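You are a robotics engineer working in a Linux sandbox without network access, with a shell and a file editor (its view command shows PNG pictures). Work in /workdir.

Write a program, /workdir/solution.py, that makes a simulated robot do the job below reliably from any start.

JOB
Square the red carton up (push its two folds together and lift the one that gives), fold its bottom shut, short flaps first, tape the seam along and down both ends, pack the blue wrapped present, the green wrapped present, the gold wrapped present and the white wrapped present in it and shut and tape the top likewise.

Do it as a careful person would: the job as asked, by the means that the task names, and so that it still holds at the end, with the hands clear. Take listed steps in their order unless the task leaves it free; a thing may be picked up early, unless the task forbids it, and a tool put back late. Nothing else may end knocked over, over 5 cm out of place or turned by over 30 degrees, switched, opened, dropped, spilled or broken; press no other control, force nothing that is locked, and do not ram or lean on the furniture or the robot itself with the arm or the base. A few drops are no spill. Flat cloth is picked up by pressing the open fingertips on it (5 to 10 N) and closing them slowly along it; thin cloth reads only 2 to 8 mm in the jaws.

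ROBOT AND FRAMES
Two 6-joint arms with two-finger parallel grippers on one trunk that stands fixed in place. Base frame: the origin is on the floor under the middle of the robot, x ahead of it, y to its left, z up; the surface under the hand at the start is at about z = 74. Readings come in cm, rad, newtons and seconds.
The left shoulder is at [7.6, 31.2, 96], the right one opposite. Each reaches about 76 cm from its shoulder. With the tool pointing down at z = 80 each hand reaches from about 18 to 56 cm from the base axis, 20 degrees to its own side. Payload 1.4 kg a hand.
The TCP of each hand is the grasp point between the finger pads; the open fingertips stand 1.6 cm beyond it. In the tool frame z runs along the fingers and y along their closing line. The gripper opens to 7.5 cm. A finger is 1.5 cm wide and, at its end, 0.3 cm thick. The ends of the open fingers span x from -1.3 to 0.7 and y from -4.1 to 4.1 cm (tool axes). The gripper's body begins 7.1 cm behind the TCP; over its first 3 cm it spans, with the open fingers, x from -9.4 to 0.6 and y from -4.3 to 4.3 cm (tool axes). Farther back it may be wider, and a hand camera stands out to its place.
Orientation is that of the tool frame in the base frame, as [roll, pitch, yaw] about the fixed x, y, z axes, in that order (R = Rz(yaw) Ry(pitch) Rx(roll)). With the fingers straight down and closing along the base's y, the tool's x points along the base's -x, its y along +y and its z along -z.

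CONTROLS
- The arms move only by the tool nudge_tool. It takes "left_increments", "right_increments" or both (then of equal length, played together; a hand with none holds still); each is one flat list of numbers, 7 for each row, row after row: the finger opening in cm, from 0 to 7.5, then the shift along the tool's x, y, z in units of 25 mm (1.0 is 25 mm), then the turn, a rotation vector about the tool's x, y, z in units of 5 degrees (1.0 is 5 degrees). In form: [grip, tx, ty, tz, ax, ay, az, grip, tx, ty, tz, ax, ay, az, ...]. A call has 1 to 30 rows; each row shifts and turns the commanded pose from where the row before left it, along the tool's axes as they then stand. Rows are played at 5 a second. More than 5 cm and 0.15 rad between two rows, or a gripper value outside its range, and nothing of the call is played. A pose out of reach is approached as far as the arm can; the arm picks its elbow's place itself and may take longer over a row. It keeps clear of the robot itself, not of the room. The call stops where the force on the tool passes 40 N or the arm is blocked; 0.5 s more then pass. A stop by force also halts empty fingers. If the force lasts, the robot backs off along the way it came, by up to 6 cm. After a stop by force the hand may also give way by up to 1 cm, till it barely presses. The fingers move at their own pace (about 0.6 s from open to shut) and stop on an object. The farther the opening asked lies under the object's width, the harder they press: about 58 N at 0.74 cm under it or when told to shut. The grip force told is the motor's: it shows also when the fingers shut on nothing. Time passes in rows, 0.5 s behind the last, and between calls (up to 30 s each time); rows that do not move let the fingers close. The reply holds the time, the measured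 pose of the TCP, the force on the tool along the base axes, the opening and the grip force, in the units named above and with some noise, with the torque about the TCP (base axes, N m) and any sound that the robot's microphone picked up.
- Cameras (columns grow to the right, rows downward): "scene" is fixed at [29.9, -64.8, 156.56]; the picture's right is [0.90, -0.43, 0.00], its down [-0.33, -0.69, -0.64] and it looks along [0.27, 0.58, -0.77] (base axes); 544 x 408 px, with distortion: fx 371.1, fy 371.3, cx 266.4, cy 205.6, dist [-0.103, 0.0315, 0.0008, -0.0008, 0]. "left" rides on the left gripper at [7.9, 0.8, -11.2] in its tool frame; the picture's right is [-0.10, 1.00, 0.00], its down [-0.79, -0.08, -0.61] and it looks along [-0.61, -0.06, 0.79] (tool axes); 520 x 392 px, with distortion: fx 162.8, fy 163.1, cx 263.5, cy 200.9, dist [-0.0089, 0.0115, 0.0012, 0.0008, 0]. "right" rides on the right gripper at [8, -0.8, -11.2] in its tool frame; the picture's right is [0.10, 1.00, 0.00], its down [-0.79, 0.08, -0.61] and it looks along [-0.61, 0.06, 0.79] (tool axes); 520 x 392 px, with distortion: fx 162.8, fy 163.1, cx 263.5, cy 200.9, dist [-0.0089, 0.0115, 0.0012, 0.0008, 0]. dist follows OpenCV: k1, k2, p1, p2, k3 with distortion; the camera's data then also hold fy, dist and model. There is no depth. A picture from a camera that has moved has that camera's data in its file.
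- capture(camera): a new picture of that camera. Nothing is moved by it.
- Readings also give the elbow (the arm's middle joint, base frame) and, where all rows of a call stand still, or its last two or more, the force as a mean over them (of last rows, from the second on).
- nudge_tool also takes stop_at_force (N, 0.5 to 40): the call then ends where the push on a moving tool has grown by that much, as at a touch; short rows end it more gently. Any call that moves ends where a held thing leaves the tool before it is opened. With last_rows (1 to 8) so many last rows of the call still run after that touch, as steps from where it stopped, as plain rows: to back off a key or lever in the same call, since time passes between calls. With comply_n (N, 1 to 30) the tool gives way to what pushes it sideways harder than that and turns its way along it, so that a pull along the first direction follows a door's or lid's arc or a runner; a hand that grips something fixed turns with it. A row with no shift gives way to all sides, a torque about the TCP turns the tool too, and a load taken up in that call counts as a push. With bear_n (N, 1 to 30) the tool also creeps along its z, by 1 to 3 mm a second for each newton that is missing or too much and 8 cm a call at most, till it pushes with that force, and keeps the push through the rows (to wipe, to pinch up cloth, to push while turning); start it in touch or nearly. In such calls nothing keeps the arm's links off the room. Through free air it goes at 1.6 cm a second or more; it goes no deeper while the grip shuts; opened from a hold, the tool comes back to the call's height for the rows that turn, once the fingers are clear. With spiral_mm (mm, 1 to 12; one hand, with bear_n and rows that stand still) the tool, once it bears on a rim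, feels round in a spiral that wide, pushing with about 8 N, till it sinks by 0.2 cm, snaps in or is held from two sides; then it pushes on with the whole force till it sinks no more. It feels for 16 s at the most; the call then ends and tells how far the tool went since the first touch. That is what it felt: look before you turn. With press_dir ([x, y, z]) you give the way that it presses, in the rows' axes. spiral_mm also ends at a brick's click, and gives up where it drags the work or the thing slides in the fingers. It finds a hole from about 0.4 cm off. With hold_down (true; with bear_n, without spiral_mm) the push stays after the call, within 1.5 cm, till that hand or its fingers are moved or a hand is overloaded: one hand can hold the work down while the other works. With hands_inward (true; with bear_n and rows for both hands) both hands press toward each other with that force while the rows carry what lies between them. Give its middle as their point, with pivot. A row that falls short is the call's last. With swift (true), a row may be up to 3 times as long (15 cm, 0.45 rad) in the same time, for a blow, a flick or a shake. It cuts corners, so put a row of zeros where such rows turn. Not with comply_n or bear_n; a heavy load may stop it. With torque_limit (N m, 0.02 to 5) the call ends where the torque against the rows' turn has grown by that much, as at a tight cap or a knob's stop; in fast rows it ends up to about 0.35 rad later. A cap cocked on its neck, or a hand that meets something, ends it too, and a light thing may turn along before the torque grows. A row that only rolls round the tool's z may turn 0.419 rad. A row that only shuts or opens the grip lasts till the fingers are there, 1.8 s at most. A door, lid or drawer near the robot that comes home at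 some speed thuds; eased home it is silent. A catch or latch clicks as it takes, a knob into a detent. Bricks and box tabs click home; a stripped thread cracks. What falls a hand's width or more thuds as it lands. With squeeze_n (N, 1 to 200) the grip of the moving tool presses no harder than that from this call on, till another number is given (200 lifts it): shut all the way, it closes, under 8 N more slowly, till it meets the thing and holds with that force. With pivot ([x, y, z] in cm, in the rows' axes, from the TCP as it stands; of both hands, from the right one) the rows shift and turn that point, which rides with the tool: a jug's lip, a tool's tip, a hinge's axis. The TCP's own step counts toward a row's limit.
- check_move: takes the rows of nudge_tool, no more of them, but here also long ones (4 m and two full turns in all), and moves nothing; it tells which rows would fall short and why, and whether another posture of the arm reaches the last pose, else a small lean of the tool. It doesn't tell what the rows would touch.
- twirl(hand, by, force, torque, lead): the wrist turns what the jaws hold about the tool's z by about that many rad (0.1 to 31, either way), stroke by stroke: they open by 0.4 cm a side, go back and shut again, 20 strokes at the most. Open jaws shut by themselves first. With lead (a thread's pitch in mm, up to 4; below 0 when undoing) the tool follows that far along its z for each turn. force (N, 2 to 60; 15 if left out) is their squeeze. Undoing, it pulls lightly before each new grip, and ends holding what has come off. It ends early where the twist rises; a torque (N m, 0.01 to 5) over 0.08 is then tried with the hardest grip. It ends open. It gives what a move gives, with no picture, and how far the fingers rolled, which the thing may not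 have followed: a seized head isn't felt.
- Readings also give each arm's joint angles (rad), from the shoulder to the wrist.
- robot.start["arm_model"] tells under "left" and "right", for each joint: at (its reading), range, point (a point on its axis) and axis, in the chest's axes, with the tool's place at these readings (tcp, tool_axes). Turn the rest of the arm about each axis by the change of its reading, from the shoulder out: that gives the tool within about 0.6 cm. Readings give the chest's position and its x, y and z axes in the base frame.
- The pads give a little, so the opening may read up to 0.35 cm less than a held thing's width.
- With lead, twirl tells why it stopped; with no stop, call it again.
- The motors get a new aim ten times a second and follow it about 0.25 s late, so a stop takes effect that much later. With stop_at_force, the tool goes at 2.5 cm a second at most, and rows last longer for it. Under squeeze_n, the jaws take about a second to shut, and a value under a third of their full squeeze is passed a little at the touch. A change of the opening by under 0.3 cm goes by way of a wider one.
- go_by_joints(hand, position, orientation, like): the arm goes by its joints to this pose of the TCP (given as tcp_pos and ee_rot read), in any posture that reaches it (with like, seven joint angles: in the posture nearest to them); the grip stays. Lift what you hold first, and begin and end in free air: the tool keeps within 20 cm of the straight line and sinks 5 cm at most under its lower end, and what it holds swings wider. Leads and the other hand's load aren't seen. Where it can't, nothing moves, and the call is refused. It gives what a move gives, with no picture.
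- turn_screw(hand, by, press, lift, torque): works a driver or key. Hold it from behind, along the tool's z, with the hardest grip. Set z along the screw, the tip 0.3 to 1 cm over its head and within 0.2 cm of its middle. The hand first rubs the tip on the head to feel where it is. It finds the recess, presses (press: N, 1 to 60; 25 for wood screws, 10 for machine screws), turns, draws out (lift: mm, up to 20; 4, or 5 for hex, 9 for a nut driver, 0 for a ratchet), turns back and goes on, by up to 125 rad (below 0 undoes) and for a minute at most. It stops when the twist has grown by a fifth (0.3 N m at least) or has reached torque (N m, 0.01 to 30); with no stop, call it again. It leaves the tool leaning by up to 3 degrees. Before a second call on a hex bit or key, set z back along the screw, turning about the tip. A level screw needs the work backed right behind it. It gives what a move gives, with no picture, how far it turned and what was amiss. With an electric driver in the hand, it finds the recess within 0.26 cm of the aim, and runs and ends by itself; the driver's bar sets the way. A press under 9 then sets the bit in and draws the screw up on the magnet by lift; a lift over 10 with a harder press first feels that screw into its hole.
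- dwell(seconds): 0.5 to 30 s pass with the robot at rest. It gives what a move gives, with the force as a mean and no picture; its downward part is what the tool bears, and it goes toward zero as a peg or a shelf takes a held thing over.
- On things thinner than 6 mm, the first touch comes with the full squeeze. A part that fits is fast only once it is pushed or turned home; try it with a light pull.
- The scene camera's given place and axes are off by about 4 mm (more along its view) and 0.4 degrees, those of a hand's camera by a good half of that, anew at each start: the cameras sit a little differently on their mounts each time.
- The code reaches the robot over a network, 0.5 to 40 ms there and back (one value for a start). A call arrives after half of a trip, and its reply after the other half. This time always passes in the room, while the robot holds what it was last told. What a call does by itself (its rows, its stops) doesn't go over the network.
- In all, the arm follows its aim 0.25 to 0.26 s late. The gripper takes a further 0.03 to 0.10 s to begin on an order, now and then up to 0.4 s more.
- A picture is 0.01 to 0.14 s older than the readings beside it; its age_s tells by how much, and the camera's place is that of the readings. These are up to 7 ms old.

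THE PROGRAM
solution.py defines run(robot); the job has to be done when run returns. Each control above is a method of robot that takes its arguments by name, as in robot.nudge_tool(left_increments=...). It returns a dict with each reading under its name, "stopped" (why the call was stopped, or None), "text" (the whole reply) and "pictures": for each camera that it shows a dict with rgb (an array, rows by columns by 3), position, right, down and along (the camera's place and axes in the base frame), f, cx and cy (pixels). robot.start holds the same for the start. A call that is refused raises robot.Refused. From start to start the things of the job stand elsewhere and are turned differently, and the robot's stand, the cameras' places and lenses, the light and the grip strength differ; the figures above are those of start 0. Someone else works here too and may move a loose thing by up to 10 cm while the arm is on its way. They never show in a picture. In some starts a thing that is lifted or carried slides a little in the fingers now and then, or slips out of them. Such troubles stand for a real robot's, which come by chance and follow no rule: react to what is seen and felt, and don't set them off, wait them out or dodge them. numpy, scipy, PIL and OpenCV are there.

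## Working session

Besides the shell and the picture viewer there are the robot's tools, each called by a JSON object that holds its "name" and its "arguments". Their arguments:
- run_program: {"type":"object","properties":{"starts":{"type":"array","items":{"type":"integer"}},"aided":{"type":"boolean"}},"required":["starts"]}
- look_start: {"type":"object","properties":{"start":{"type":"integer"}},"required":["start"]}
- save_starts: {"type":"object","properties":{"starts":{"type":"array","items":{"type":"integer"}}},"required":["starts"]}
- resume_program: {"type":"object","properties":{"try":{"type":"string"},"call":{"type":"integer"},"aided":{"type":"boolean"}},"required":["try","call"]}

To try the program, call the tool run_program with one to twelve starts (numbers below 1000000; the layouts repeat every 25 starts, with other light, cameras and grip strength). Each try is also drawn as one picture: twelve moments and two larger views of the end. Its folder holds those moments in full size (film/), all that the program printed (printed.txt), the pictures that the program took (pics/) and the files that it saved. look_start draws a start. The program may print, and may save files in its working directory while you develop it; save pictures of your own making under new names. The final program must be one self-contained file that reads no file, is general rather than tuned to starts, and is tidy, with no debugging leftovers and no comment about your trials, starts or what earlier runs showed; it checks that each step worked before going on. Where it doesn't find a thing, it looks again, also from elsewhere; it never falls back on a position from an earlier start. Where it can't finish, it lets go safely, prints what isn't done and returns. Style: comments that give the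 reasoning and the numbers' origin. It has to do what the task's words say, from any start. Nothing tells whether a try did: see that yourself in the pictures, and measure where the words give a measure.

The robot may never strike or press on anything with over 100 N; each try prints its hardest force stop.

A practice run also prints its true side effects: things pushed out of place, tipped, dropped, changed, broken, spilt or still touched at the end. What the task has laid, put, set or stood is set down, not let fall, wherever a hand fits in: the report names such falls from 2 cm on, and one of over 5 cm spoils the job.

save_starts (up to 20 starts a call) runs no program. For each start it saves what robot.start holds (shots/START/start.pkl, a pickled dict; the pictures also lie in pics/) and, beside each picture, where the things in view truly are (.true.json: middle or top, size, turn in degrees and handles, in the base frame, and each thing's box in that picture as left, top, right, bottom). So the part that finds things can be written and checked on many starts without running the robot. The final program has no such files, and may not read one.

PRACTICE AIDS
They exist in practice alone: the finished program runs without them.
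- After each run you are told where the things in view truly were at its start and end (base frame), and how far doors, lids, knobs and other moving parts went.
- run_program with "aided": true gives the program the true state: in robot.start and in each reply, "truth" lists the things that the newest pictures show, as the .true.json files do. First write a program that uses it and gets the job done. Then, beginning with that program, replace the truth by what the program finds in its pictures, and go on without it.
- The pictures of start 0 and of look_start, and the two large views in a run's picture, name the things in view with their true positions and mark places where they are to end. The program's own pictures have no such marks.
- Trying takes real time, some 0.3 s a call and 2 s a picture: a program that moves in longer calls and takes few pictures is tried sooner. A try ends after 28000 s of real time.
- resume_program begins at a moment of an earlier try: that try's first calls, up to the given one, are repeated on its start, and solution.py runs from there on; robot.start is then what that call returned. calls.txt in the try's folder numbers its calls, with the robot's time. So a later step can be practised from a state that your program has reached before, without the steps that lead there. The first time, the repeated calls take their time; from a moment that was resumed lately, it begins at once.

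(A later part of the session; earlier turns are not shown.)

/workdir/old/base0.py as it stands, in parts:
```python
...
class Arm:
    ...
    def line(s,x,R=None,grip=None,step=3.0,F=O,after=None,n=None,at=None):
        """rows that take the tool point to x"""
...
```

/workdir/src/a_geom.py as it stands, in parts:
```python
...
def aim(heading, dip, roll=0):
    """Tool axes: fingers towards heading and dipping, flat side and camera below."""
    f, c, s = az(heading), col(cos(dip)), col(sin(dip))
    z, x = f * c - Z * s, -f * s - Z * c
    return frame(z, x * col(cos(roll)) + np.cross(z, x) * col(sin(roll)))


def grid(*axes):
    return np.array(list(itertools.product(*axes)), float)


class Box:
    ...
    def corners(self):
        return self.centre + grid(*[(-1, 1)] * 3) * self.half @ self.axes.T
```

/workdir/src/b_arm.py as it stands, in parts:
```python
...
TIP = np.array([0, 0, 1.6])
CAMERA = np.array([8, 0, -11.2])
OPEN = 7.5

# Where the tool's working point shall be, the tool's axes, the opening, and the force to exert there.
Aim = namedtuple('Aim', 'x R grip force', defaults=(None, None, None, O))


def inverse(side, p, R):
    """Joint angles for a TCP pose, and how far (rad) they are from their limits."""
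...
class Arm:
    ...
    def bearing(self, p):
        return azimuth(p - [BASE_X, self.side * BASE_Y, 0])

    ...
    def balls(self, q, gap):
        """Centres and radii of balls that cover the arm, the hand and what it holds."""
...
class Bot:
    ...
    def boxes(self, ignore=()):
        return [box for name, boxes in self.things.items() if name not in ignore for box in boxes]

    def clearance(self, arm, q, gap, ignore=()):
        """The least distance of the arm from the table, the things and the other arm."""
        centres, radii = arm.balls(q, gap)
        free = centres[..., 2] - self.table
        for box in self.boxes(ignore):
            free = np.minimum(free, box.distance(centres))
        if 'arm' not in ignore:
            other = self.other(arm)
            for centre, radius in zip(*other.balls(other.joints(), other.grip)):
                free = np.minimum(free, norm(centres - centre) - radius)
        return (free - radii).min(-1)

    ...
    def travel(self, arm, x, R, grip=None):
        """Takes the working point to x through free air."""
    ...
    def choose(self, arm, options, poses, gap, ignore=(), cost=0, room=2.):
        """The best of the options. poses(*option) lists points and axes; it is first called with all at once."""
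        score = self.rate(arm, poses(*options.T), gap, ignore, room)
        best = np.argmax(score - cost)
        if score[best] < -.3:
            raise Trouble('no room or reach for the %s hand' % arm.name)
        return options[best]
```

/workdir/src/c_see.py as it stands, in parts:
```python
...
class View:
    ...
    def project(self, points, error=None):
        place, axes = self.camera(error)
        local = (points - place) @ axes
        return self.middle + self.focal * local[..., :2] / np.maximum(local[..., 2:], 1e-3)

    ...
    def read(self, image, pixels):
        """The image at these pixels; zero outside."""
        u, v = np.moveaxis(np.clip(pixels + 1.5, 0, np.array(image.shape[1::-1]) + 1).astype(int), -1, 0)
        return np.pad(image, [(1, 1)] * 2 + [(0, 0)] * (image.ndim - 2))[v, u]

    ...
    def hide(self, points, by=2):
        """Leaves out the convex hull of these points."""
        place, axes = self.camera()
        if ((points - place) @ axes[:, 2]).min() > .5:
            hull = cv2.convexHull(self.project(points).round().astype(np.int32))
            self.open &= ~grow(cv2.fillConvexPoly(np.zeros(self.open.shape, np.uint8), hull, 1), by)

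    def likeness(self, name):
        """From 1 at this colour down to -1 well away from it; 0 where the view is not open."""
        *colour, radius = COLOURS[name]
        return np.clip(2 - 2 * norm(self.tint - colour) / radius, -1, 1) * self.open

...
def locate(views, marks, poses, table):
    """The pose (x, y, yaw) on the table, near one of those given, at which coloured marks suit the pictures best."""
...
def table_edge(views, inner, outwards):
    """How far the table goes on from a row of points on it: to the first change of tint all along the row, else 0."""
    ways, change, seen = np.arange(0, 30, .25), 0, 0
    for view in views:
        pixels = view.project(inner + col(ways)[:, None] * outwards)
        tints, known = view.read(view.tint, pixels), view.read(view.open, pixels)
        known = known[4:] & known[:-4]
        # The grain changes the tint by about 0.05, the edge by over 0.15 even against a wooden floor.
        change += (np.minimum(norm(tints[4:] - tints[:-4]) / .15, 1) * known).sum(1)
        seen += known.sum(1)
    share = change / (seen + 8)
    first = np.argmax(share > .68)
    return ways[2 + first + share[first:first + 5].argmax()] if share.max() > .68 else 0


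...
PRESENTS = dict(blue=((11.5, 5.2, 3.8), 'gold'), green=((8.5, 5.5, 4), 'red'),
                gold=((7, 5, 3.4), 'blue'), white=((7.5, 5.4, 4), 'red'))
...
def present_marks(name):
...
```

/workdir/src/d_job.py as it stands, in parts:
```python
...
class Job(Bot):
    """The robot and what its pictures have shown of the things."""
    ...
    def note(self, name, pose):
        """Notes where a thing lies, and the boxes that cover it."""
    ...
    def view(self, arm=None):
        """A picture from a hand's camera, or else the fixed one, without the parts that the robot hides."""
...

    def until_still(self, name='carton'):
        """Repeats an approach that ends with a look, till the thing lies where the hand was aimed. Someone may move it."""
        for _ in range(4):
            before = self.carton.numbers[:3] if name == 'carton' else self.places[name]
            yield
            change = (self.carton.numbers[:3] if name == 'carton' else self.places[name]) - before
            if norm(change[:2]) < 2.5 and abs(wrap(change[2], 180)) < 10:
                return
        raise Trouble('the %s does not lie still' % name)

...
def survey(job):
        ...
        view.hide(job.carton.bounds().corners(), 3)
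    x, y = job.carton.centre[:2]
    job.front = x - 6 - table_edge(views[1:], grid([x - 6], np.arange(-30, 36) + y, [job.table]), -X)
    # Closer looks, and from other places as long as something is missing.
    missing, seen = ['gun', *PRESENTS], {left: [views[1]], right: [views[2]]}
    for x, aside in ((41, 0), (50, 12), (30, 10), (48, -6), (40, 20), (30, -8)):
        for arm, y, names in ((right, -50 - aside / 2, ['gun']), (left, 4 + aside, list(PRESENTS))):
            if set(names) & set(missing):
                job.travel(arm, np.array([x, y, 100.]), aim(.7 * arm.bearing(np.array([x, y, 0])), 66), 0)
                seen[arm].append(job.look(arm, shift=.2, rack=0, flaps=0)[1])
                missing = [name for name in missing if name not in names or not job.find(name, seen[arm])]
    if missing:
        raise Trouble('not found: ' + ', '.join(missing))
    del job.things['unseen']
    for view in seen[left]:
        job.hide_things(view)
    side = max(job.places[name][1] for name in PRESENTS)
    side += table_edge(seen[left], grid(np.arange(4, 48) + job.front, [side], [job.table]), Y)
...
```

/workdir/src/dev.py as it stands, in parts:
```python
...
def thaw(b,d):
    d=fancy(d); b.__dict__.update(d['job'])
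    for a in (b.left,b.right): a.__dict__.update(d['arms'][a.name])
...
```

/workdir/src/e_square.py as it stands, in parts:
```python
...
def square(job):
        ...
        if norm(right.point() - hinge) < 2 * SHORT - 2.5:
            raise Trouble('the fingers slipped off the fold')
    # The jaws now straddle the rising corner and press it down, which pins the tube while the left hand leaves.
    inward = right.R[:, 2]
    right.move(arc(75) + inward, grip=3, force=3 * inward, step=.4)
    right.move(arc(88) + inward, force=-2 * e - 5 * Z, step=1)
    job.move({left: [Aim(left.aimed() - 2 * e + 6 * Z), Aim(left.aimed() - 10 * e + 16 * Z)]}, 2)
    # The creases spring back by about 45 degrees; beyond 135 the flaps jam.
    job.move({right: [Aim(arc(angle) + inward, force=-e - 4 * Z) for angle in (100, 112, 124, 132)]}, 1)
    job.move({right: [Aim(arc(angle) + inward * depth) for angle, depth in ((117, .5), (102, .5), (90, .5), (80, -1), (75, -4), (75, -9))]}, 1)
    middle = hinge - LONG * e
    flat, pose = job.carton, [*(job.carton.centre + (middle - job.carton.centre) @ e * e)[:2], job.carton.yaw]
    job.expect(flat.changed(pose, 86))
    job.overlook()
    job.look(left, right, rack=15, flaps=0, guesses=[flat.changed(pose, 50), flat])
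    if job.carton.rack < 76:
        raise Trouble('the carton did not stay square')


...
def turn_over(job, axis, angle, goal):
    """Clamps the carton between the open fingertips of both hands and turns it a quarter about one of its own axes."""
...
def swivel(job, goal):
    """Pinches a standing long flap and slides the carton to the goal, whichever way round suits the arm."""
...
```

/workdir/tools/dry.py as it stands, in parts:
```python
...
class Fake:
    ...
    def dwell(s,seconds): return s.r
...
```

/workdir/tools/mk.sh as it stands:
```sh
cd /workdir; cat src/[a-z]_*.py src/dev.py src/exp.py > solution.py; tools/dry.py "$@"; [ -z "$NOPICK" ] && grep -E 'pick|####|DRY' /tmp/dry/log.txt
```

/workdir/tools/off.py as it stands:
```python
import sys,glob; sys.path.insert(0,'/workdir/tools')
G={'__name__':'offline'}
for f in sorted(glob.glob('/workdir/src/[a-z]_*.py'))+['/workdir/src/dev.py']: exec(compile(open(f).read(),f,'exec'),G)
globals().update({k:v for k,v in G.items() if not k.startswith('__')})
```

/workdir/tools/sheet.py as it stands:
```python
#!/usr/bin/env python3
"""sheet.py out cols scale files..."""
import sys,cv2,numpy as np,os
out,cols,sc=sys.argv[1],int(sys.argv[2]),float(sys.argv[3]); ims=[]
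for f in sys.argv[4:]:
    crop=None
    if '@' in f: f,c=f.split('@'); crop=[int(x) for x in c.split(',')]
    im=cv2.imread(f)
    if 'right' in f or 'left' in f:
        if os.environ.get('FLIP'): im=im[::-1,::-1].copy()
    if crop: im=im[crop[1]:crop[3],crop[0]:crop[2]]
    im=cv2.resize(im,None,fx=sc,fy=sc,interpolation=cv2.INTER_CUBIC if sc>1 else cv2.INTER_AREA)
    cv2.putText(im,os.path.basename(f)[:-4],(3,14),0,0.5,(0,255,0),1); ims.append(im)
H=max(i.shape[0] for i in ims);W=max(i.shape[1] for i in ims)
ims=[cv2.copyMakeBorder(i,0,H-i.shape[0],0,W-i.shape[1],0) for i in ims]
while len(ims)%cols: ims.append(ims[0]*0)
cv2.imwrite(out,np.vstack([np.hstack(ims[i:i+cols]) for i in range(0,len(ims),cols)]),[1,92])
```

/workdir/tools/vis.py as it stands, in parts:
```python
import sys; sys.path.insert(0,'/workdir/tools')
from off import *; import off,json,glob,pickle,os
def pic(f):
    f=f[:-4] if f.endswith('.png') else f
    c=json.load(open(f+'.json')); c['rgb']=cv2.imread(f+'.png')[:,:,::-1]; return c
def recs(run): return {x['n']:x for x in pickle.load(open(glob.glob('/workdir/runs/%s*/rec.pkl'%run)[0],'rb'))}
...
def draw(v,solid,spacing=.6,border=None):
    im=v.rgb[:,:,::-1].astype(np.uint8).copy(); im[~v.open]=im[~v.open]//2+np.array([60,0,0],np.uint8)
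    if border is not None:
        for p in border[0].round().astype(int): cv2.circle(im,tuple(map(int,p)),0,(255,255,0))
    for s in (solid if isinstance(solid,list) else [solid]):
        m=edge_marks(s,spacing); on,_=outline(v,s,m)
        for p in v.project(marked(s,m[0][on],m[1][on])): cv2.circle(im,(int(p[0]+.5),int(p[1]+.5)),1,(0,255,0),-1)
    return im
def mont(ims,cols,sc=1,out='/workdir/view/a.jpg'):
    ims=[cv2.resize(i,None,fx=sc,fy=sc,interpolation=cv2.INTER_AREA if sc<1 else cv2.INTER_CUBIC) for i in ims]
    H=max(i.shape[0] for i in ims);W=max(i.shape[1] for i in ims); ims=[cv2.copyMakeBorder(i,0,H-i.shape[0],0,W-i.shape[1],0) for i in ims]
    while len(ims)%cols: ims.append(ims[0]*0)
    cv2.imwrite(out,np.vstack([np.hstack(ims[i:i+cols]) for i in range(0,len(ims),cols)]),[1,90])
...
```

{"name": "run_program", "arguments": {"starts": [112,113], "aided": true}}

```text
start 112: the program ran to its end; ended at 29 s after 26 calls; force stops 0; side effects: none; picture: runs/045_start112/film.png
truly, at the start (base frame, cm): red carton middle [36.0, -20.7, 74.2], turned 33.0 degrees; wrapped present middle [27.4, 4.7, 75.9], turned -28.0 degrees; red carton inside top [38.4, -24.5, 82.3], turned 33.0 degrees; wrapped present middle [27.6, 16.2, 76.0], turned 33.0 degrees; wrapped present middle [53.2, 11.2, 75.7], turned -141.0 degrees; wrapped present middle [38.3, 16.3, 76.0], turned -89.0 degrees; red carton left top flap middle [28.7, -15.1, 74.8], turned to 0.0 degrees (shut 90.0, open 0.0); red carton front top flap middle [31.0, -13.1, 74.2], turned to 0.0 degrees (shut 90.0, open 0.0); red carton left wall middle [33.5, -22.4, 74.8], turned to 2.0 degrees (shut 90.0, open 0.0); red carton left bottom flap middle [38.2, -29.7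, 74.8], turned to 0.0 degrees (shut 90.0, open 0.0); red carton front bottom flap middle [41.0, -28.4, 74.2], turned to 0.0 degrees (shut 90.0, open 0.0); red carton back top flap middle [44.3, -4.3, 75.1], turned to 0.0 degrees (shut 90.0, open 0.0); red carton back wall middle [49.4, -12.0, 75.1], turned to 178.0 degrees (shut 90.0, open 0.0); red carton right top flap middle [47.1, -3.0, 74.5], turned to -0.0 degrees (shut 90.0, open 0.0); kettle switch middle [58.8, 51.3, 85.8], turned to 0.0 degrees (shut 0.0, open 14.0); red carton back bottom flap middle [54.4, -19.6, 75.1], turned to 0.0 degrees (shut 90.0, open 0.0)
truly, at the end (base frame, cm): red carton middle [36.0, -20.7, 74.2], turned 33.0 degrees; wrapped present middle [27.4, 4.7, 75.9], turned -28.0 degrees; red carton inside top [38.4, -24.5, 82.3], turned 33.0 degrees; wrapped present middle [27.6, 16.2, 76.0], turned 33.0 degrees; wrapped present middle [53.2, 11.2, 75.7], turned -141.0 degrees; wrapped present middle [38.3, 16.3, 76.0], turned -89.0 degrees; blue tape gun middle [49.2, -49.2, 76.9], turned 32.0 degrees; red carton left bottom flap middle [38.2, -29.7, 74.8], turned to 0.0 degrees (shut 90.0, open 0.0); red carton front bottom flap middle [41.0, -28.4, 74.2], turned to 0.0 degrees (shut 90.0, open 0.0); red carton back top flap middle [44.3, -4.3, 75.1], turned to 0.0 degrees (shut 90.0, open 0.0); red carton right top flap middle [47.1, -3.0, 74.5], turned to -0.0 degrees (shut 90.0, open 0.0); red carton front top flap middle [31.0, -13.1, 74.2], turned to 0.0 degrees (shut 90.0, open 0.0); red carton left wall middle [33.5, -22.4, 74.8], turned to 2.0 degrees (shut 90.0, open 0.0); red carton left top flap middle [28.7, -15.1, 74.8], turned to 0.0 degrees (shut 90.0, open 0.0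); red carton back wall middle [49.4, -12.0, 75.1], turned to 178.0 degrees (shut 90.0, open 0.0); red carton back bottom flap middle [54.4, -19.6, 75.1], turned to 0.0 degrees (shut 90.0, open 0.0)
truly, parts that move: red carton left top flap turns from 90 (shut) to 0 (open) degrees: 0 at the start, 0 to 0 on the way, 0 at the end; red carton front top flap turns from 90 (shut) to 0 (open) degrees: 0 at the start, 0 to 0 on the way, 0 at the end; red carton left wall turns from 90 (shut) to 0 (open) degrees: 2 at the start, 2 to 2 on the way, 2 at the end; red carton left bottom flap turns from 90 (shut) to 0 (open) degrees: 0 at the start, 0 to 0 on the way, 0 at the end; red carton front bottom flap turns from 90 (shut) to 0 (open) degrees: 0 at the start, 0 to 0 on the way, 0 at the end; red carton back top flap turns from 90 (shut) to 0 (open) degrees: 0 at the start, 0 to 0 on the way, 0 at the end; red carton back wall turns from 90 (shut) to 0 (open) degrees: 178 at the start, 178 to 178 on the way, 178 at the end; red carton right top flap turns from 90 (shut) to 0 (open) degrees: -0 at the start, -0 to -0 on the way, -0 at the end

start 113: the program ran to its end; ended at 94 s after 61 calls; force stops 0; side effects: none; picture: runs/045_start113/film.png
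truly, at the start (base frame, cm): wrapped present middle [41.9, 3.3, 75.9], turned -7.0 degrees; red carton inside top [42.3, -13.9, 82.3], turned -84.0 degrees; wrapped present middle [38.7, 16.1, 76.0], turned 124.0 degrees; wrapped present middle [63.2, 6.8, 75.7], turned -67.0 degrees; wrapped present middle [53.8, 6.9, 76.0], turned -3.0 degrees; red carton left bottom flap middle [37.7, -11.4, 74.8], turned to 0.0 degrees (shut 90.0, open 0.0); red carton front bottom flap middle [37.7, -14.4, 74.2], turned to 0.0 degrees (shut 90.0, open 0.0); red carton back bottom flap middle [39.4, -30.3, 75.1], turned to 0.0 degrees (shut 90.0, open 0.0); red carton left wall middle [46.4, -10.4, 74.8], turned to 2.0 degrees (shut 90.0, open 0.0); red carton back wall middle [48.5, -29.3, 75.1], turned to 178.0 degrees (shut 90.0, open 0.0); red carton left top flap middle [55.1, -9.5, 74.8], turned to 0.0 degrees (shut 90.0, open 0.0); red carton front top flap middle [55.8, -12.5, 74.2], turned to 0.0 degrees (shut 90.0, open 0.0); red carton back top flap middle [57.5, -28.4, 75.1], turned to 0.0 degrees (shut 90.0, open 0.0)
truly, at the end (base frame, cm): red carton middle [46.6, -14.0, 74.2], turned -103.0 degrees; wrapped present middle [42.0, 3.6, 75.9], turned -7.0 degrees; wrapped present middle [38.7, 16.1, 76.0], turned 124.0 degrees; wrapped present middle [63.2, 6.8, 75.7], turned -67.0 degrees; wrapped present middle [53.8, 6.9, 76.0], turned -3.0 degrees; red carton back bottom flap middle [36.8, -16.0, 90.0], turned to -0.3 degrees (shut 90.0, open 0.0); red carton right bottom flap middle [35.1, -25.0, 82.0], turned to -0.0 degrees (shut 90.0, open 0.0); red carton back wall middle [45.7, -18.0, 90.0], turned to 105.0 degrees (shut 90.0, open 0.0); red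 carton right wall middle [43.6, -26.9, 82.1], turned to 75.0 degrees (shut 90.0, open 0.0); red carton left bottom flap middle [40.1, -3.3, 82.1], turned to 1.3 degrees (shut 90.0, open 0.0); red carton back top flap middle [54.6, -20.1, 90.0], turned to 0.0 degrees (shut 90.0, open 0.0); red carton right top flap middle [52.2, -28.9, 82.0], turned to -0.0 degrees (shut 90.0, open 0.0); red carton left wall middle [48.6, -5.1, 82.1], turned to 75.0 degrees (shut 90.0, open 0.0); red carton left top flap middle [57.2, -7.1, 82.1], turned to 0.0 degrees (shut 90.0, open 0.0); red carton front bottom flap middle [37.7, -12.0, 74.2], turned to 0.3 degrees (shut 90.0, open 0.0); blue tape gun middle [54.3, -56.7, 76.9], turned 30.0 degrees
truly, parts that move: red carton left bottom flap turns from 90 (shut) to 0 (open) degrees: 0 at the start, 0 to 2.3 on the way, 1.3 at the end; red carton front bottom flap turns from 90 (shut) to 0 (open) degrees: 0 at the start, 0 to 0.3 on the way, 0.3 at the end; red carton back bottom flap turns from 90 (shut) to 0 (open) degrees: 0 at the start, -0.3 to 0 on the way, -0.3 at the end; red carton left wall turns from 90 (shut) to 0 (open) degrees: 2 at the start, 2 to 135 on the way, 75 at the end; red carton back wall turns from 90 (shut) to 0 (open) degrees: 178 at the start, 45 to 178 on the way, 105 at the end; red carton left top flap turns from 90 (shut) to 0 (open) degrees: 0 at the start, 0 to 0 on the way, 0 at the end; red carton front top flap turns from 90 (shut) to 0 (open) degrees: 0 at the start, 0 to 0.8 on the way, 0.8 at the end; red carton back top flap turns from 90 (shut) to 0 (open) degrees: 0 at the start, 0 to 0 on the way, 0 at the end
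```

```bash
cd /workdir; tail -n +7 runs/045_start112/log.txt | cut -c1-200; cat runs/045_start113/log.txt | cut -c1-330; tools/sheet.py view/a.jpg 3 0.9 $(ls runs/045_start112/pics/*.png | tail -3) $(ls runs/045_start113/pics/*.png | tail -3)
```

```text
== survey 8 t4
13 see 42.2,-16.5,74.6/-146 r2 f0,0,0,0 q0.87 80/83 106/120 121/139 l 0.1,0.1,0.1,-2.9,-1.3,1.8 r 0.1,-0.1,0.3,-2.9,0.8,1.3 T -/33 r2  
13 see 42.7,-16.2,74.6/33 r2 f0,0,0,0 q0.91 81/85 113/118 128/141 l 0.1,-0.1,0.4,-1.9,-3.1,0.6 r -0.1,0.0,-0.2,-2.7,-0.7,2.0 T -/33 r2  
16 see 42.7,-16.2,74.6/33 r2 f0,0,0,0 q0.80 28/33 53/58 r -0.1,0.1,-0.1,-2.0,0.2,1.7 T -/33 r2  
19 see 42.7,-16.2,74.6/33 r2 f0,0,0,0 q0.86 28/33 105/111 l 0.2,-0.4,0.2,-1.5,-2.9,0.9 T 42.7,-16.4,74.7/33 r2  
22 see 42.6,-16.2,74.6/33 r2 f0,0,0,0 q0.85 28/32 118/130 l 0.1,-0.2,0.1,-0.9,-3.5,0.5 T 42.7,-16.4,74.7/33 r2  
25 see 42.7,-16.2,74.6/33 r2 f0,0,0,0 q0.81 28/32 100/116 l 0.1,-0.1,0.2,-1.7,-3.2,0.7 T 42.7,-16.4,74.7/33 r2  
TROUBLE the left hand cannot reach [ 48.  -2. 100.]
== probe 0 t0
12 right hand would fall short: row 8, 9, 10, 11, 12, 13 (row 8: the arm would meet the robot's body; short by 1.8 cm and 0.0 rad; no clear posture reaches the last pose from here)
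16 right hand would fall short: row 8, 9, 10, 11, 12, 13 (row 8: the arm would meet the robot's body; short by 1.7 cm and 0.0 rad; no clear posture reaches the last pose from here)
20 right hand would fall short: row 11, 12, 13 (row 11: the arm would meet the robot's body; short by 1.2 cm and 0.0 rad; no clear posture reaches the last pose from here; it does with the tool turned by [-0.436, 0.297, 0.0] rad about the base axes)
24 right hand would fall short: row 12, 13 (row 12: the arm would meet the robot's body; short by 1.7 cm and 0.0 rad; no clear posture reaches the last pose from here; it does with the tool turned by [-0.209, 0.157, 0.0] rad about the base axes)
28 every row is in reach
== survey 8 t5
13 see 47.5,-22.1,74.6/-84 r2 f0,0,0,0 q0.80 67/116 128/142 164/183 l -0.1,-0.0,-0.1,-1.4,3.1,-1.6 r 0.0,0.0,-0.4,-0.5,1.4,2.2 T 47.6,-21.4,74.7/-84 r2  
16 see 47.5,-22.1,74.6/-84 r2 f0,0,0,0 q0.72 67/116 93/96 r 0.0,-0.1,-0.2,0.2,2.0,2.5 T 47.6,-21.4,74.7/-84 r2  
19 see 47.4,-22.3,74.6/-84 r2 f0,0,0,0 q0.72 48/98 142/156 l -0.1,0.0,-0.3,-0.9,3.8,-1.0 T 47.6,-21.4,74.7/-84 r2  
22 see 47.4,-22.3,74.6/-84 r2 f0,0,0,0 q0.70 45/76 63/68 l -0.2,-0.0,-0.2,-2.1,3.3,-1.6 T 47.6,-21.4,74.7/-84 r2  
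== square 22 t24
30 see 45.3,-23.9,74.6/-101 r2 f0,0,0,0 q0.75 37/68 80/93 57/61 l -0.1,0.2,-0.5,0.7,3.3,-1.3 r 0.0,-0.3,-0.2,-1.3,2.6,2.2 T 45.2,-23.0,74.7/-102 r2  
   pick square left 0.91 [0.   0.15]
   pick square right 0.91 [-2.    0.15]
35 see 45.0,-23.8,74.6/-103 r2 f0,0,0,0 q0.73 34/67 72/82 71/85 l 0.0,0.3,-0.2,-2.0,2.4,-1.5 r 0.3,-0.4,-0.4,0.6,-1.1,2.1 T 45.2,-23.0,74.7/-102 r2  
   pick square left 0.91 [0.   0.15]
   pick square right 0.91 [-2.    0.15]
40 see 45.0,-23.9,74.6/-103 r2 f0,0,0,0 q0.74 33/68 64/75 82/89 l 0.1,0.4,-0.2,-2.2,2.3,-1.0 r 0.1,-0.4,-0.5,0.6,-1.6,1.8 T 45.2,-23.0,74.7/-102 r2  
60 see 46.0,-16.7,82.1/-103 r75 f0,0,0,0 q0.68 75/122 85/104 83/121 l 0.0,0.1,-0.2,-1.2,3.2,-2.0 r 0.0,-0.2,-0.4,-0.7,1.2,1.9 T 46.2,-16.0,82.1/-103 r75  7s
TROUBLE the carton did not stay square
```

View /workdir/view/a.jpg

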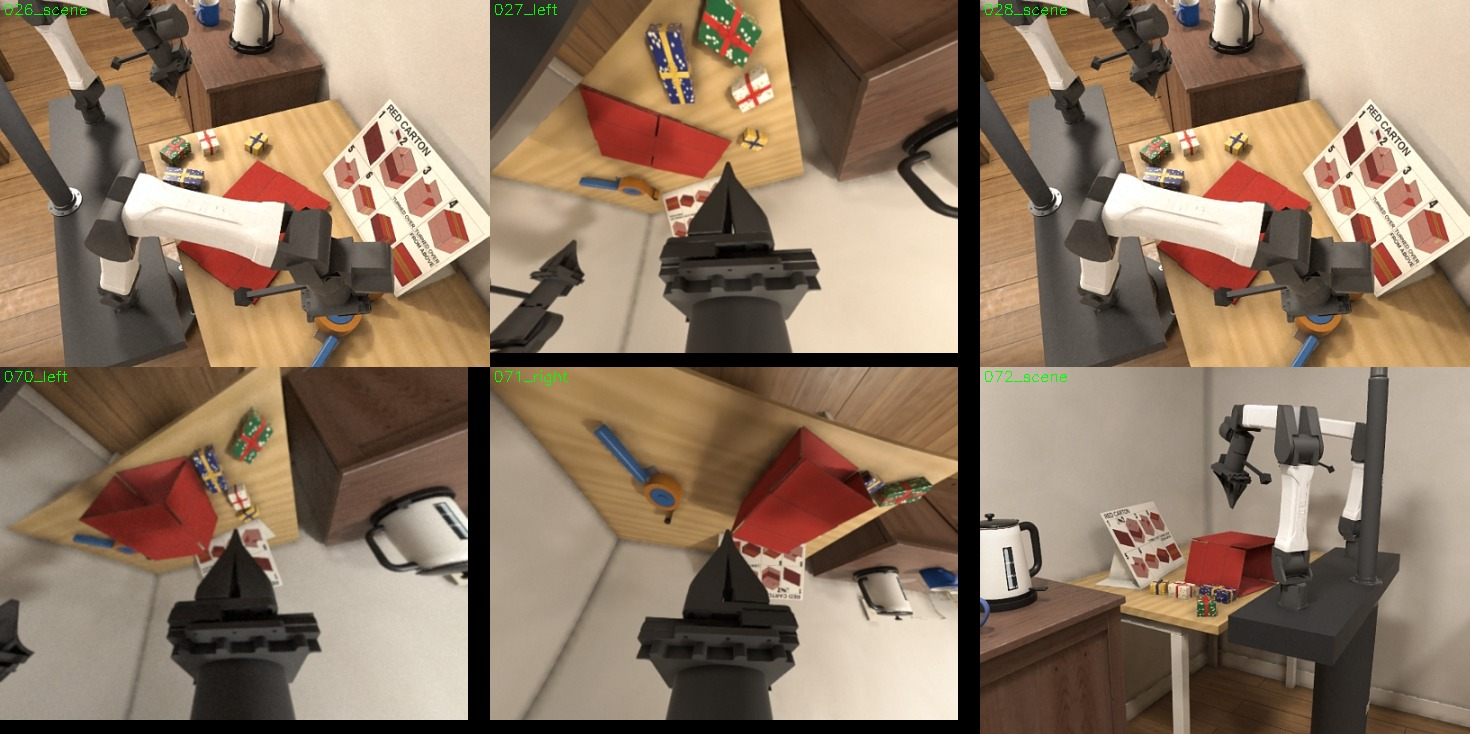

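```bash
cd /workdir; cat >> tools/vis.py <<'E'
def replay_view(run,n):
    """the View of capture n of a run, with the job as it stood"""
    R=recs(run); d=glob.glob('/workdir/runs/%s*'%run)[0]; caps=[k for k in sorted(R) if R[k]['what']=='capture']; fs=sorted(glob.glob(d+'/pics/*.png')); fs=fs[len(fs)-len(caps):]
    x=R[n]; cam=x['kw']['camera']
    class P:
        start=x; n=0; last=x
        def capture(s,camera): return {**x,'pictures':{camera:pic(fs[caps.index(n)])}}
    j=Job(P()); thaw(j,x['job']); return j,j.view(None if cam=='scene' else getattr(j,cam))
off.G['log']=lambda *a:None
E
cat > /tmp/t15.py <<'E'
import sys; sys.path.insert(0,'/workdir/tools')
from vis import *
ims=[]
for n in (12,19,22,25):
    j,v=replay_view('045_start112',n)
    if v.arm is None or v.arm.name!='left': j,v=replay_view('045_start112',n)
    p,s=locate([v],present_marks('gold'),grid(np.arange(45,62),np.arange(3,20),np.arange(0,180,20)),74); print(n,p,s)
    c=v.project(np.array([53.2,11.2,76])).astype(int); sl=np.s_[max(c[1]-25,0):c[1]+25,c[0]-30:c[0]+30]
    ims+=[draw(v,[])[sl],np.uint8(127+127*np.stack([v.likeness('blue'),v.likeness('gold'),v.likeness('gold')],-1))[sl]]
mont(ims,8,3)
E
python3 /tmp/t15.py
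```

```text
12 [50.07 12.65 36.4 ] 0.378762681675454
19 [53.07 11.43 38.3 ] 0.6160541648415531
22 [52.92 11.65 38.5 ] 0.7946750674069232
25 [53.08 11.42 38.3 ] 0.3318367989060749
```

View /workdir/view/a.jpg

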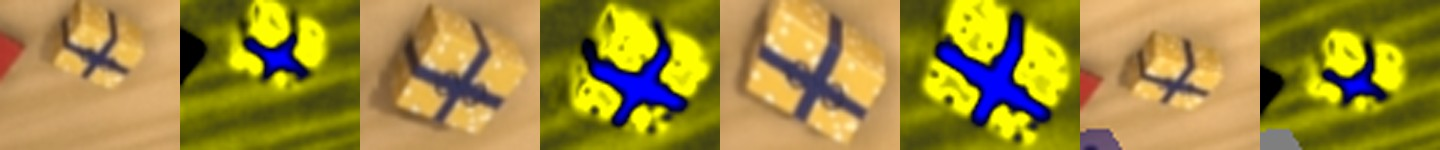

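```bash
cd /workdir; cat > /tmp/t15.py <<'E'
import sys; sys.path.insert(0,'/workdir/tools')
from vis import *
j,v=replay_view('045_start112',25); print(j.front,j.places)
v.error=np.array([0.1,-0.1,0.2,-1.7,-3.2,0.7]); im=[draw(v,[])]
for n in PRESENTS:
    p,s=locate([v],present_marks(n),grid(np.arange(22,62),np.arange(-10,30),np.arange(0,180,20)),74); print(n,p,s)
for b in j.things['carton']+j.things['leaflet']: v.hide(b.corners())
mont([draw(v,[])],1)
E
python3 /tmp/t15.py
```

```text
36.66655001387767 {'leaflet': array([ 68.65, -26.73,   1.3 ]), 'gun': array([ 42.4 , -55.03,  33.3 ]), 'gold': array([53.25, 11.43, 36.7 ]), 'white': array([38.52, 16.65, 92.  ])}
blue [ 27.55   5.07 152.4 ] 0.686923441156503
green [27.8  16.65 32.  ] 0.6979514973761511
gold [53.37 11.5  36.7 ] 0.3269172210593437
white [38.58 16.65 90.45] 0.8605329385639954
```

```bash
cd /workdir; python3 - <<'E'
s=open('src/c_see.py').read()
s=s.replace("to the first change of tint all along the row, else 0.","to the first change of tint all along the row, or out of sight.")
s=s.replace("if share.max() > .68 else 0","if share.max() > .68 else ways[np.argmin(seen > 8)]")
open('src/c_see.py','w').write(s)
s=open('src/d_job.py').read()
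s=s.replace("""                job.travel(arm, np.array([x, y, 100.]), aim(.7 * arm.bearing(np.array([x, y, 0])), 66), 0)
""","""                job.hover(arm, np.array([x, y, job.table + 26]))
""")
s=s.replace("""    def until_still(""","""    def hover(self, arm, x):
        \"\"\"Takes the fingertips to x, pointing down as steeply as the arm can, for a look at what lies below.\"\"\"
        arm.at, dips = TIP, grid(range(66, 25, -5))
        heading = .7 * arm.bearing(x)
        dip = self.choose(arm, dips, lambda dip: [(x, aim(heading, dip))], 0, cost=-dips[:, 0] / 40)[0]
        self.travel(arm, x, aim(heading, dip), 0)

    def until_still(""")
open('src/d_job.py','w').write(s)
s=open('src/e_square.py').read()
s=s.replace("""(100, 112, 124, 132)]}, 1)
""","""(100, 112, 124, 132)]}, 1)
    note(job,'bent'); job.robot.dwell(seconds=10); note(job,'dwelt')
""")
open('src/e_square.py','w').write(s)
E
python3 - <<'E'
import sys; sys.path.insert(0,'/workdir/tools')
from vis import *
# where the probe was stopped: lowest balls
R=aim(55,65)
for x,z in ((12,87.8),(16,87.7),(20,81.2),(24,79.7)):
    p=np.array([x,0,z])-R@TIP; q=inverse(-1,p,R)[0]
    class B: state={'right_finger_gap':0,'right_tcp_pos':p,'right_ee_rot':Rotation.from_matrix(R).as_euler('xyz')}
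    a=Arm(B,'right',-1); c,r=a.balls(q,0); print(x,'tip',c[0],'cam',c[18],r[18])
ims=[]
for run,n in (('045_start112',26),('045_start113',61)):
    j,v=replay_view(run,n); im=v.rgb[:,:,::-1].astype(np.uint8).copy()
    for b in (Box([1,0,80],np.eye(3),[28,100,8]),Box([-7,0,115],np.eye(3),[5,5,60])):
        C=v.project(b.corners()).astype(int)
        for i in range(8):
            for k in (1,2,4): cv2.line(im,tuple(map(int,C[i])),tuple(map(int,C[i^k])),(0,255,0))
    ims.append(im)
mont(ims,2,1.3)
E
```

```text
12 tip [11.7  -0.16 88.21] cam [  4.28 -11.02  96.31] 2.0
16 tip [15.7  -0.16 88.11] cam [  8.28 -11.02  96.21] 2.0
20 tip [19.7  -0.16 81.61] cam [ 12.28 -11.02  89.71] 2.0
24 tip [23.7  -0.16 80.11] cam [ 16.28 -11.02  88.21] 2.0
```

View /workdir/view/a.jpg

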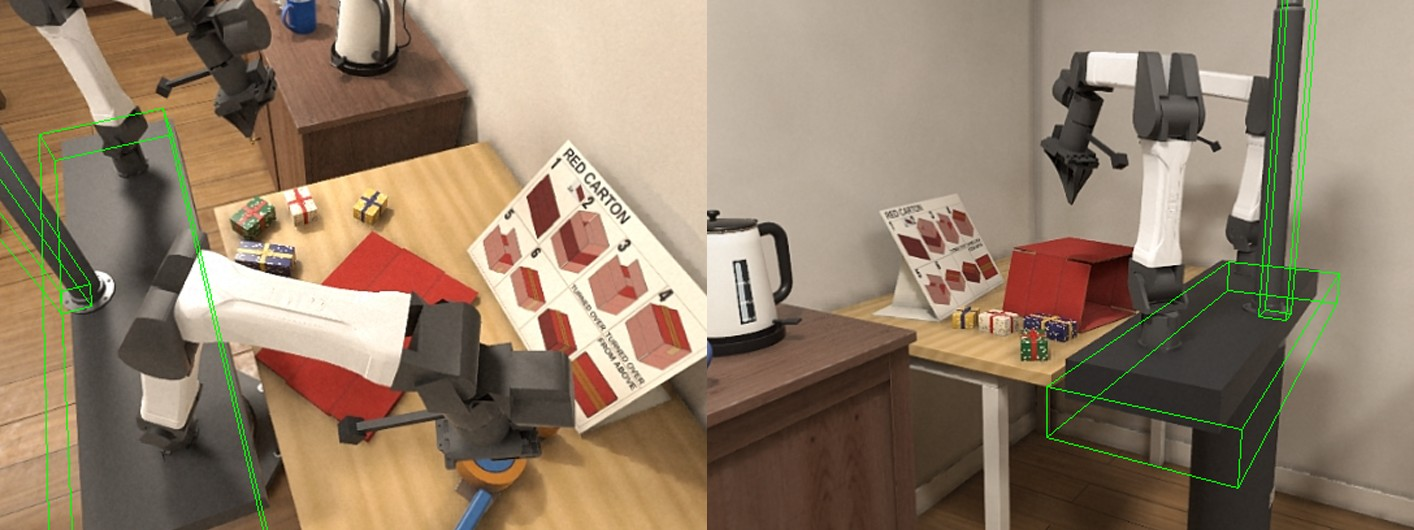

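```bash
cd /workdir; python3 - <<'E'
s=open('src/b_arm.py').read()
s=s.replace("""OPEN = 7.5
""","""OPEN = 7.5
# The robot's own plate, mast and arm bases, with the 1 cm that its controller keeps from them.
STAND = [Box(centre, np.eye(3), size) for centre, size in (
    ([4, 0, 83], [26, 92, 8]), ([-5, 0, 125], [7, 7, 80]), ([6, 30, 93], [10, 10, 14]), ([6, -30, 93], [10, 10, 14]))]
""")
s=s.replace("        for box in self.boxes(ignore):\n            free","        for box in self.boxes(ignore) + STAND:\n            free")
open('src/b_arm.py','w').write(s)
E
cat > src/exp.py <<'E'
RESUME=('045_start113','square'); LAST=None
PLAN=[('survey',survey),('square',square),('turn1',lambda b:turn_over(b,X,-90,np.array([43,-10,-95.]))),('swivel',lambda b:swivel(b,np.array([45,-19,-10.])))]
E
tools/mk.sh
```

```text
resume at call 22
dry ok sim 101 cpu 7.3
   pick square left 0.91 [0.   0.15]
   pick square right 0.91 [-2.    0.15]
   pick square left 0.91 [0.   0.15]
   pick square right 0.91 [-2.    0.15]
   pick turn_over left 0.94 [30. 45. 25.  1.]
   pick turn_over right 0.64 [20. 35. 25. -1.]
   pick swivel right 1.00 [ 0. 30. -1. -1.  1.]
```

{"name": "resume_program", "arguments": {"try": "045_start113", "call": 22, "aided": true}}

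```text
start 113: the program ran to its end; ended at 159 s after 66 calls; force stops 0; side effects: none; picture: runs/046_start113/film.png
truly, at the start (base frame, cm): wrapped present middle [41.9, 3.3, 75.9], turned -7.0 degrees; red carton inside top [42.3, -13.9, 82.3], turned -84.0 degrees; wrapped present middle [38.7, 16.1, 76.0], turned 124.0 degrees; wrapped present middle [63.2, 6.8, 75.7], turned -67.0 degrees; wrapped present middle [53.8, 6.9, 76.0], turned -3.0 degrees; red carton left bottom flap middle [37.7, -11.4, 74.8], turned to 0.0 degrees (shut 90.0, open 0.0); red carton front bottom flap middle [37.7, -14.4, 74.2], turned to 0.0 degrees (shut 90.0, open 0.0); red carton back bottom flap middle [39.4, -30.3, 75.1], turned to 0.0 degrees (shut 90.0, open 0.0); red carton left wall middle [46.4, -10.4, 74.8], turned to 2.0 degrees (shut 90.0, open 0.0); red carton back wall middle [48.5, -29.3, 75.1], turned to 178.0 degrees (shut 90.0, open 0.0); red carton left top flap middle [55.1, -9.5, 74.8], turned to 0.0 degrees (shut 90.0, open 0.0); red carton front top flap middle [55.8, -12.5, 74.2], turned to 0.0 degrees (shut 90.0, open 0.0); red carton back top flap middle [57.5, -28.4, 75.1], turned to 0.0 degrees (shut 90.0, open 0.0)
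truly, at the end (base frame, cm): red carton middle [45.8, -10.8, 87.1], turned 172.0 degrees; wrapped present middle [41.9, 4.8, 75.9], turned -4.0 degrees; red carton inside top [44.6, -18.9, 91.6], turned 172.0 degrees; wrapped present middle [38.7, 16.1, 76.0], turned 124.0 degrees; wrapped present middle [63.2, 6.8, 75.7], turned -67.0 degrees; wrapped present middle [53.8, 6.9, 76.0], turned -3.0 degrees; red carton front bottom flap middle [45.8, -10.7, 96.3], turned to -1.2 degrees (shut 90.0, open 0.0); red carton right bottom flap middle [33.8, -17.3, 95.9], turned to -0.0 degrees (shut 90.0, open 0.0); red carton left bottom flap middle [55.8, -20.6, 95.9], turned to 1.4 degrees (shut 90.0, open 0.0); red carton back bottom flap middle [43.9, -27.1, 96.3], turned to -0.1 degrees (shut 90.0, open 0.0); red carton right wall middle [33.8, -17.4, 87.1], turned to 91.5 degrees (shut 90.0, open 0.0); red carton left wall middle [55.9, -20.6, 87.1], turned to 91.5 degrees (shut 90.0, open 0.0); red carton back wall middle [43.9, -27.1, 87.1], turned to 88.5 degrees (shut 90.0, open 0.0); red carton front top flap middle [45.8, -10.9, 78.0], turned to 0.6 degrees (shut 90.0, open 0.0); red carton right top flap middle [33.8, -17.3, 78.4], turned to 0.0 degrees (shut 90.0, open 0.0); red carton left top flap middle [55.8, -20.6, 78.4], turned to 1.4 degrees (shut 90.0, open 0.0)
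truly, parts that move: red carton left bottom flap turns from 90 (shut) to 0 (open) degrees: 0 at the start, 0 to 5 on the way, 1.4 at the end; red carton front bottom flap turns from 90 (shut) to 0 (open) degrees: 0 at the start, -1.2 to 0.2 on the way, -1.2 at the end; red carton back bottom flap turns from 90 (shut) to 0 (open) degrees: 0 at the start, -0.1 to 0 on the way, -0.1 at the end; red carton left wall turns from 90 (shut) to 0 (open) degrees: 2 at the start, 2 to 135 on the way, 91.5 at the end; red carton back wall turns from 90 (shut) to 0 (open) degrees: 178 at the start, 45 to 178 on the way, 88.5 at the end; red carton left top flap turns from 90 (shut) to 0 (open) degrees: 0 at the start, 0 to 2.1 on the way, 1.4 at the end; red carton front top flap turns from 90 (shut) to 0 (open) degrees: 0 at the start, 0 to 0.8 on the way, 0.6 at the end; red carton back top flap turns from 90 (shut) to 0 (open) degrees: 0 at the start, 0 to 0.2 on the way, 0.2 at the end
```

```bash
cd /workdir; tail -n +7 runs/046_start113/log.txt | cut -c1-200
```

```text
   pick square right 0.91 [0.   0.15]
40 see 44.9,-23.8,74.6/-102 r2 f0,0,0,0 q0.74 33/68 67/73 64/70 l 0.1,0.5,-0.3,-2.2,2.2,-1.5 r -0.0,-0.4,-0.4,0.6,-1.2,1.7 T 45.2,-23.0,74.7/-102 r2  
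54 bent T 48.2,-9.3,80.1/-100 r135 
55 dwelt T 48.2,-9.2,80.1/-100 r135 
61 see 47.1,-15.3,82.3/-100 r92 f0,0,0,0 q0.71 75/123 93/116 82/102 l 0.0,0.1,-0.2,-1.2,3.0,-2.1 r -0.0,-0.2,-0.4,-0.7,1.0,1.9 T 47.2,-14.6,82.3/-100 r92  8s
== turn1 61 t93
   pick turn_over left 0.99 [30. 45. 25.  1.]
   pick turn_over right 0.89 [20. 35. 45. -1.]
67 see 46.9,-15.4,82.3/-101 r93 f0,0,0,0 q0.66 33/71 34/36 40/46 l -0.1,0.2,-0.5,0.9,1.9,-3.1 r 0.1,-0.1,-0.3,-0.9,-0.5,-0.5 T 47.2,-14.6,82.3/-100 r92  
75 see 42.8,-9.9,87.0/-96 r92 f0,0,0,0 q0.74 30/39 16/22 44/51 l 0.2,-0.0,-0.2,-0.3,0.1,-1.5 r -0.2,0.1,-0.1,0.9,-1.2,1.3 T 43.2,-9.4,87.1/-97 r93  
== swivel 75 t134
   pick swivel right 1.00 [ 0. 40. -1. -1.  1.]
80 see 42.7,-9.0,87.0/-97 r92 f4,-0,-1,0 q0.71 108/139 50/75 r -0.2,0.0,-0.5,-1.0,0.1,1.4 T 43.2,-9.4,87.1/-97 r93  
88 see 44.3,-18.7,87.1/-9 r93 f-1,-0,1,-0 q0.69 97/135 101/140 r -0.2,0.1,-0.7,-2.9,1.4,1.4 T 44.8,-19.0,87.1/172 r92  2s
== end 88 t159
```

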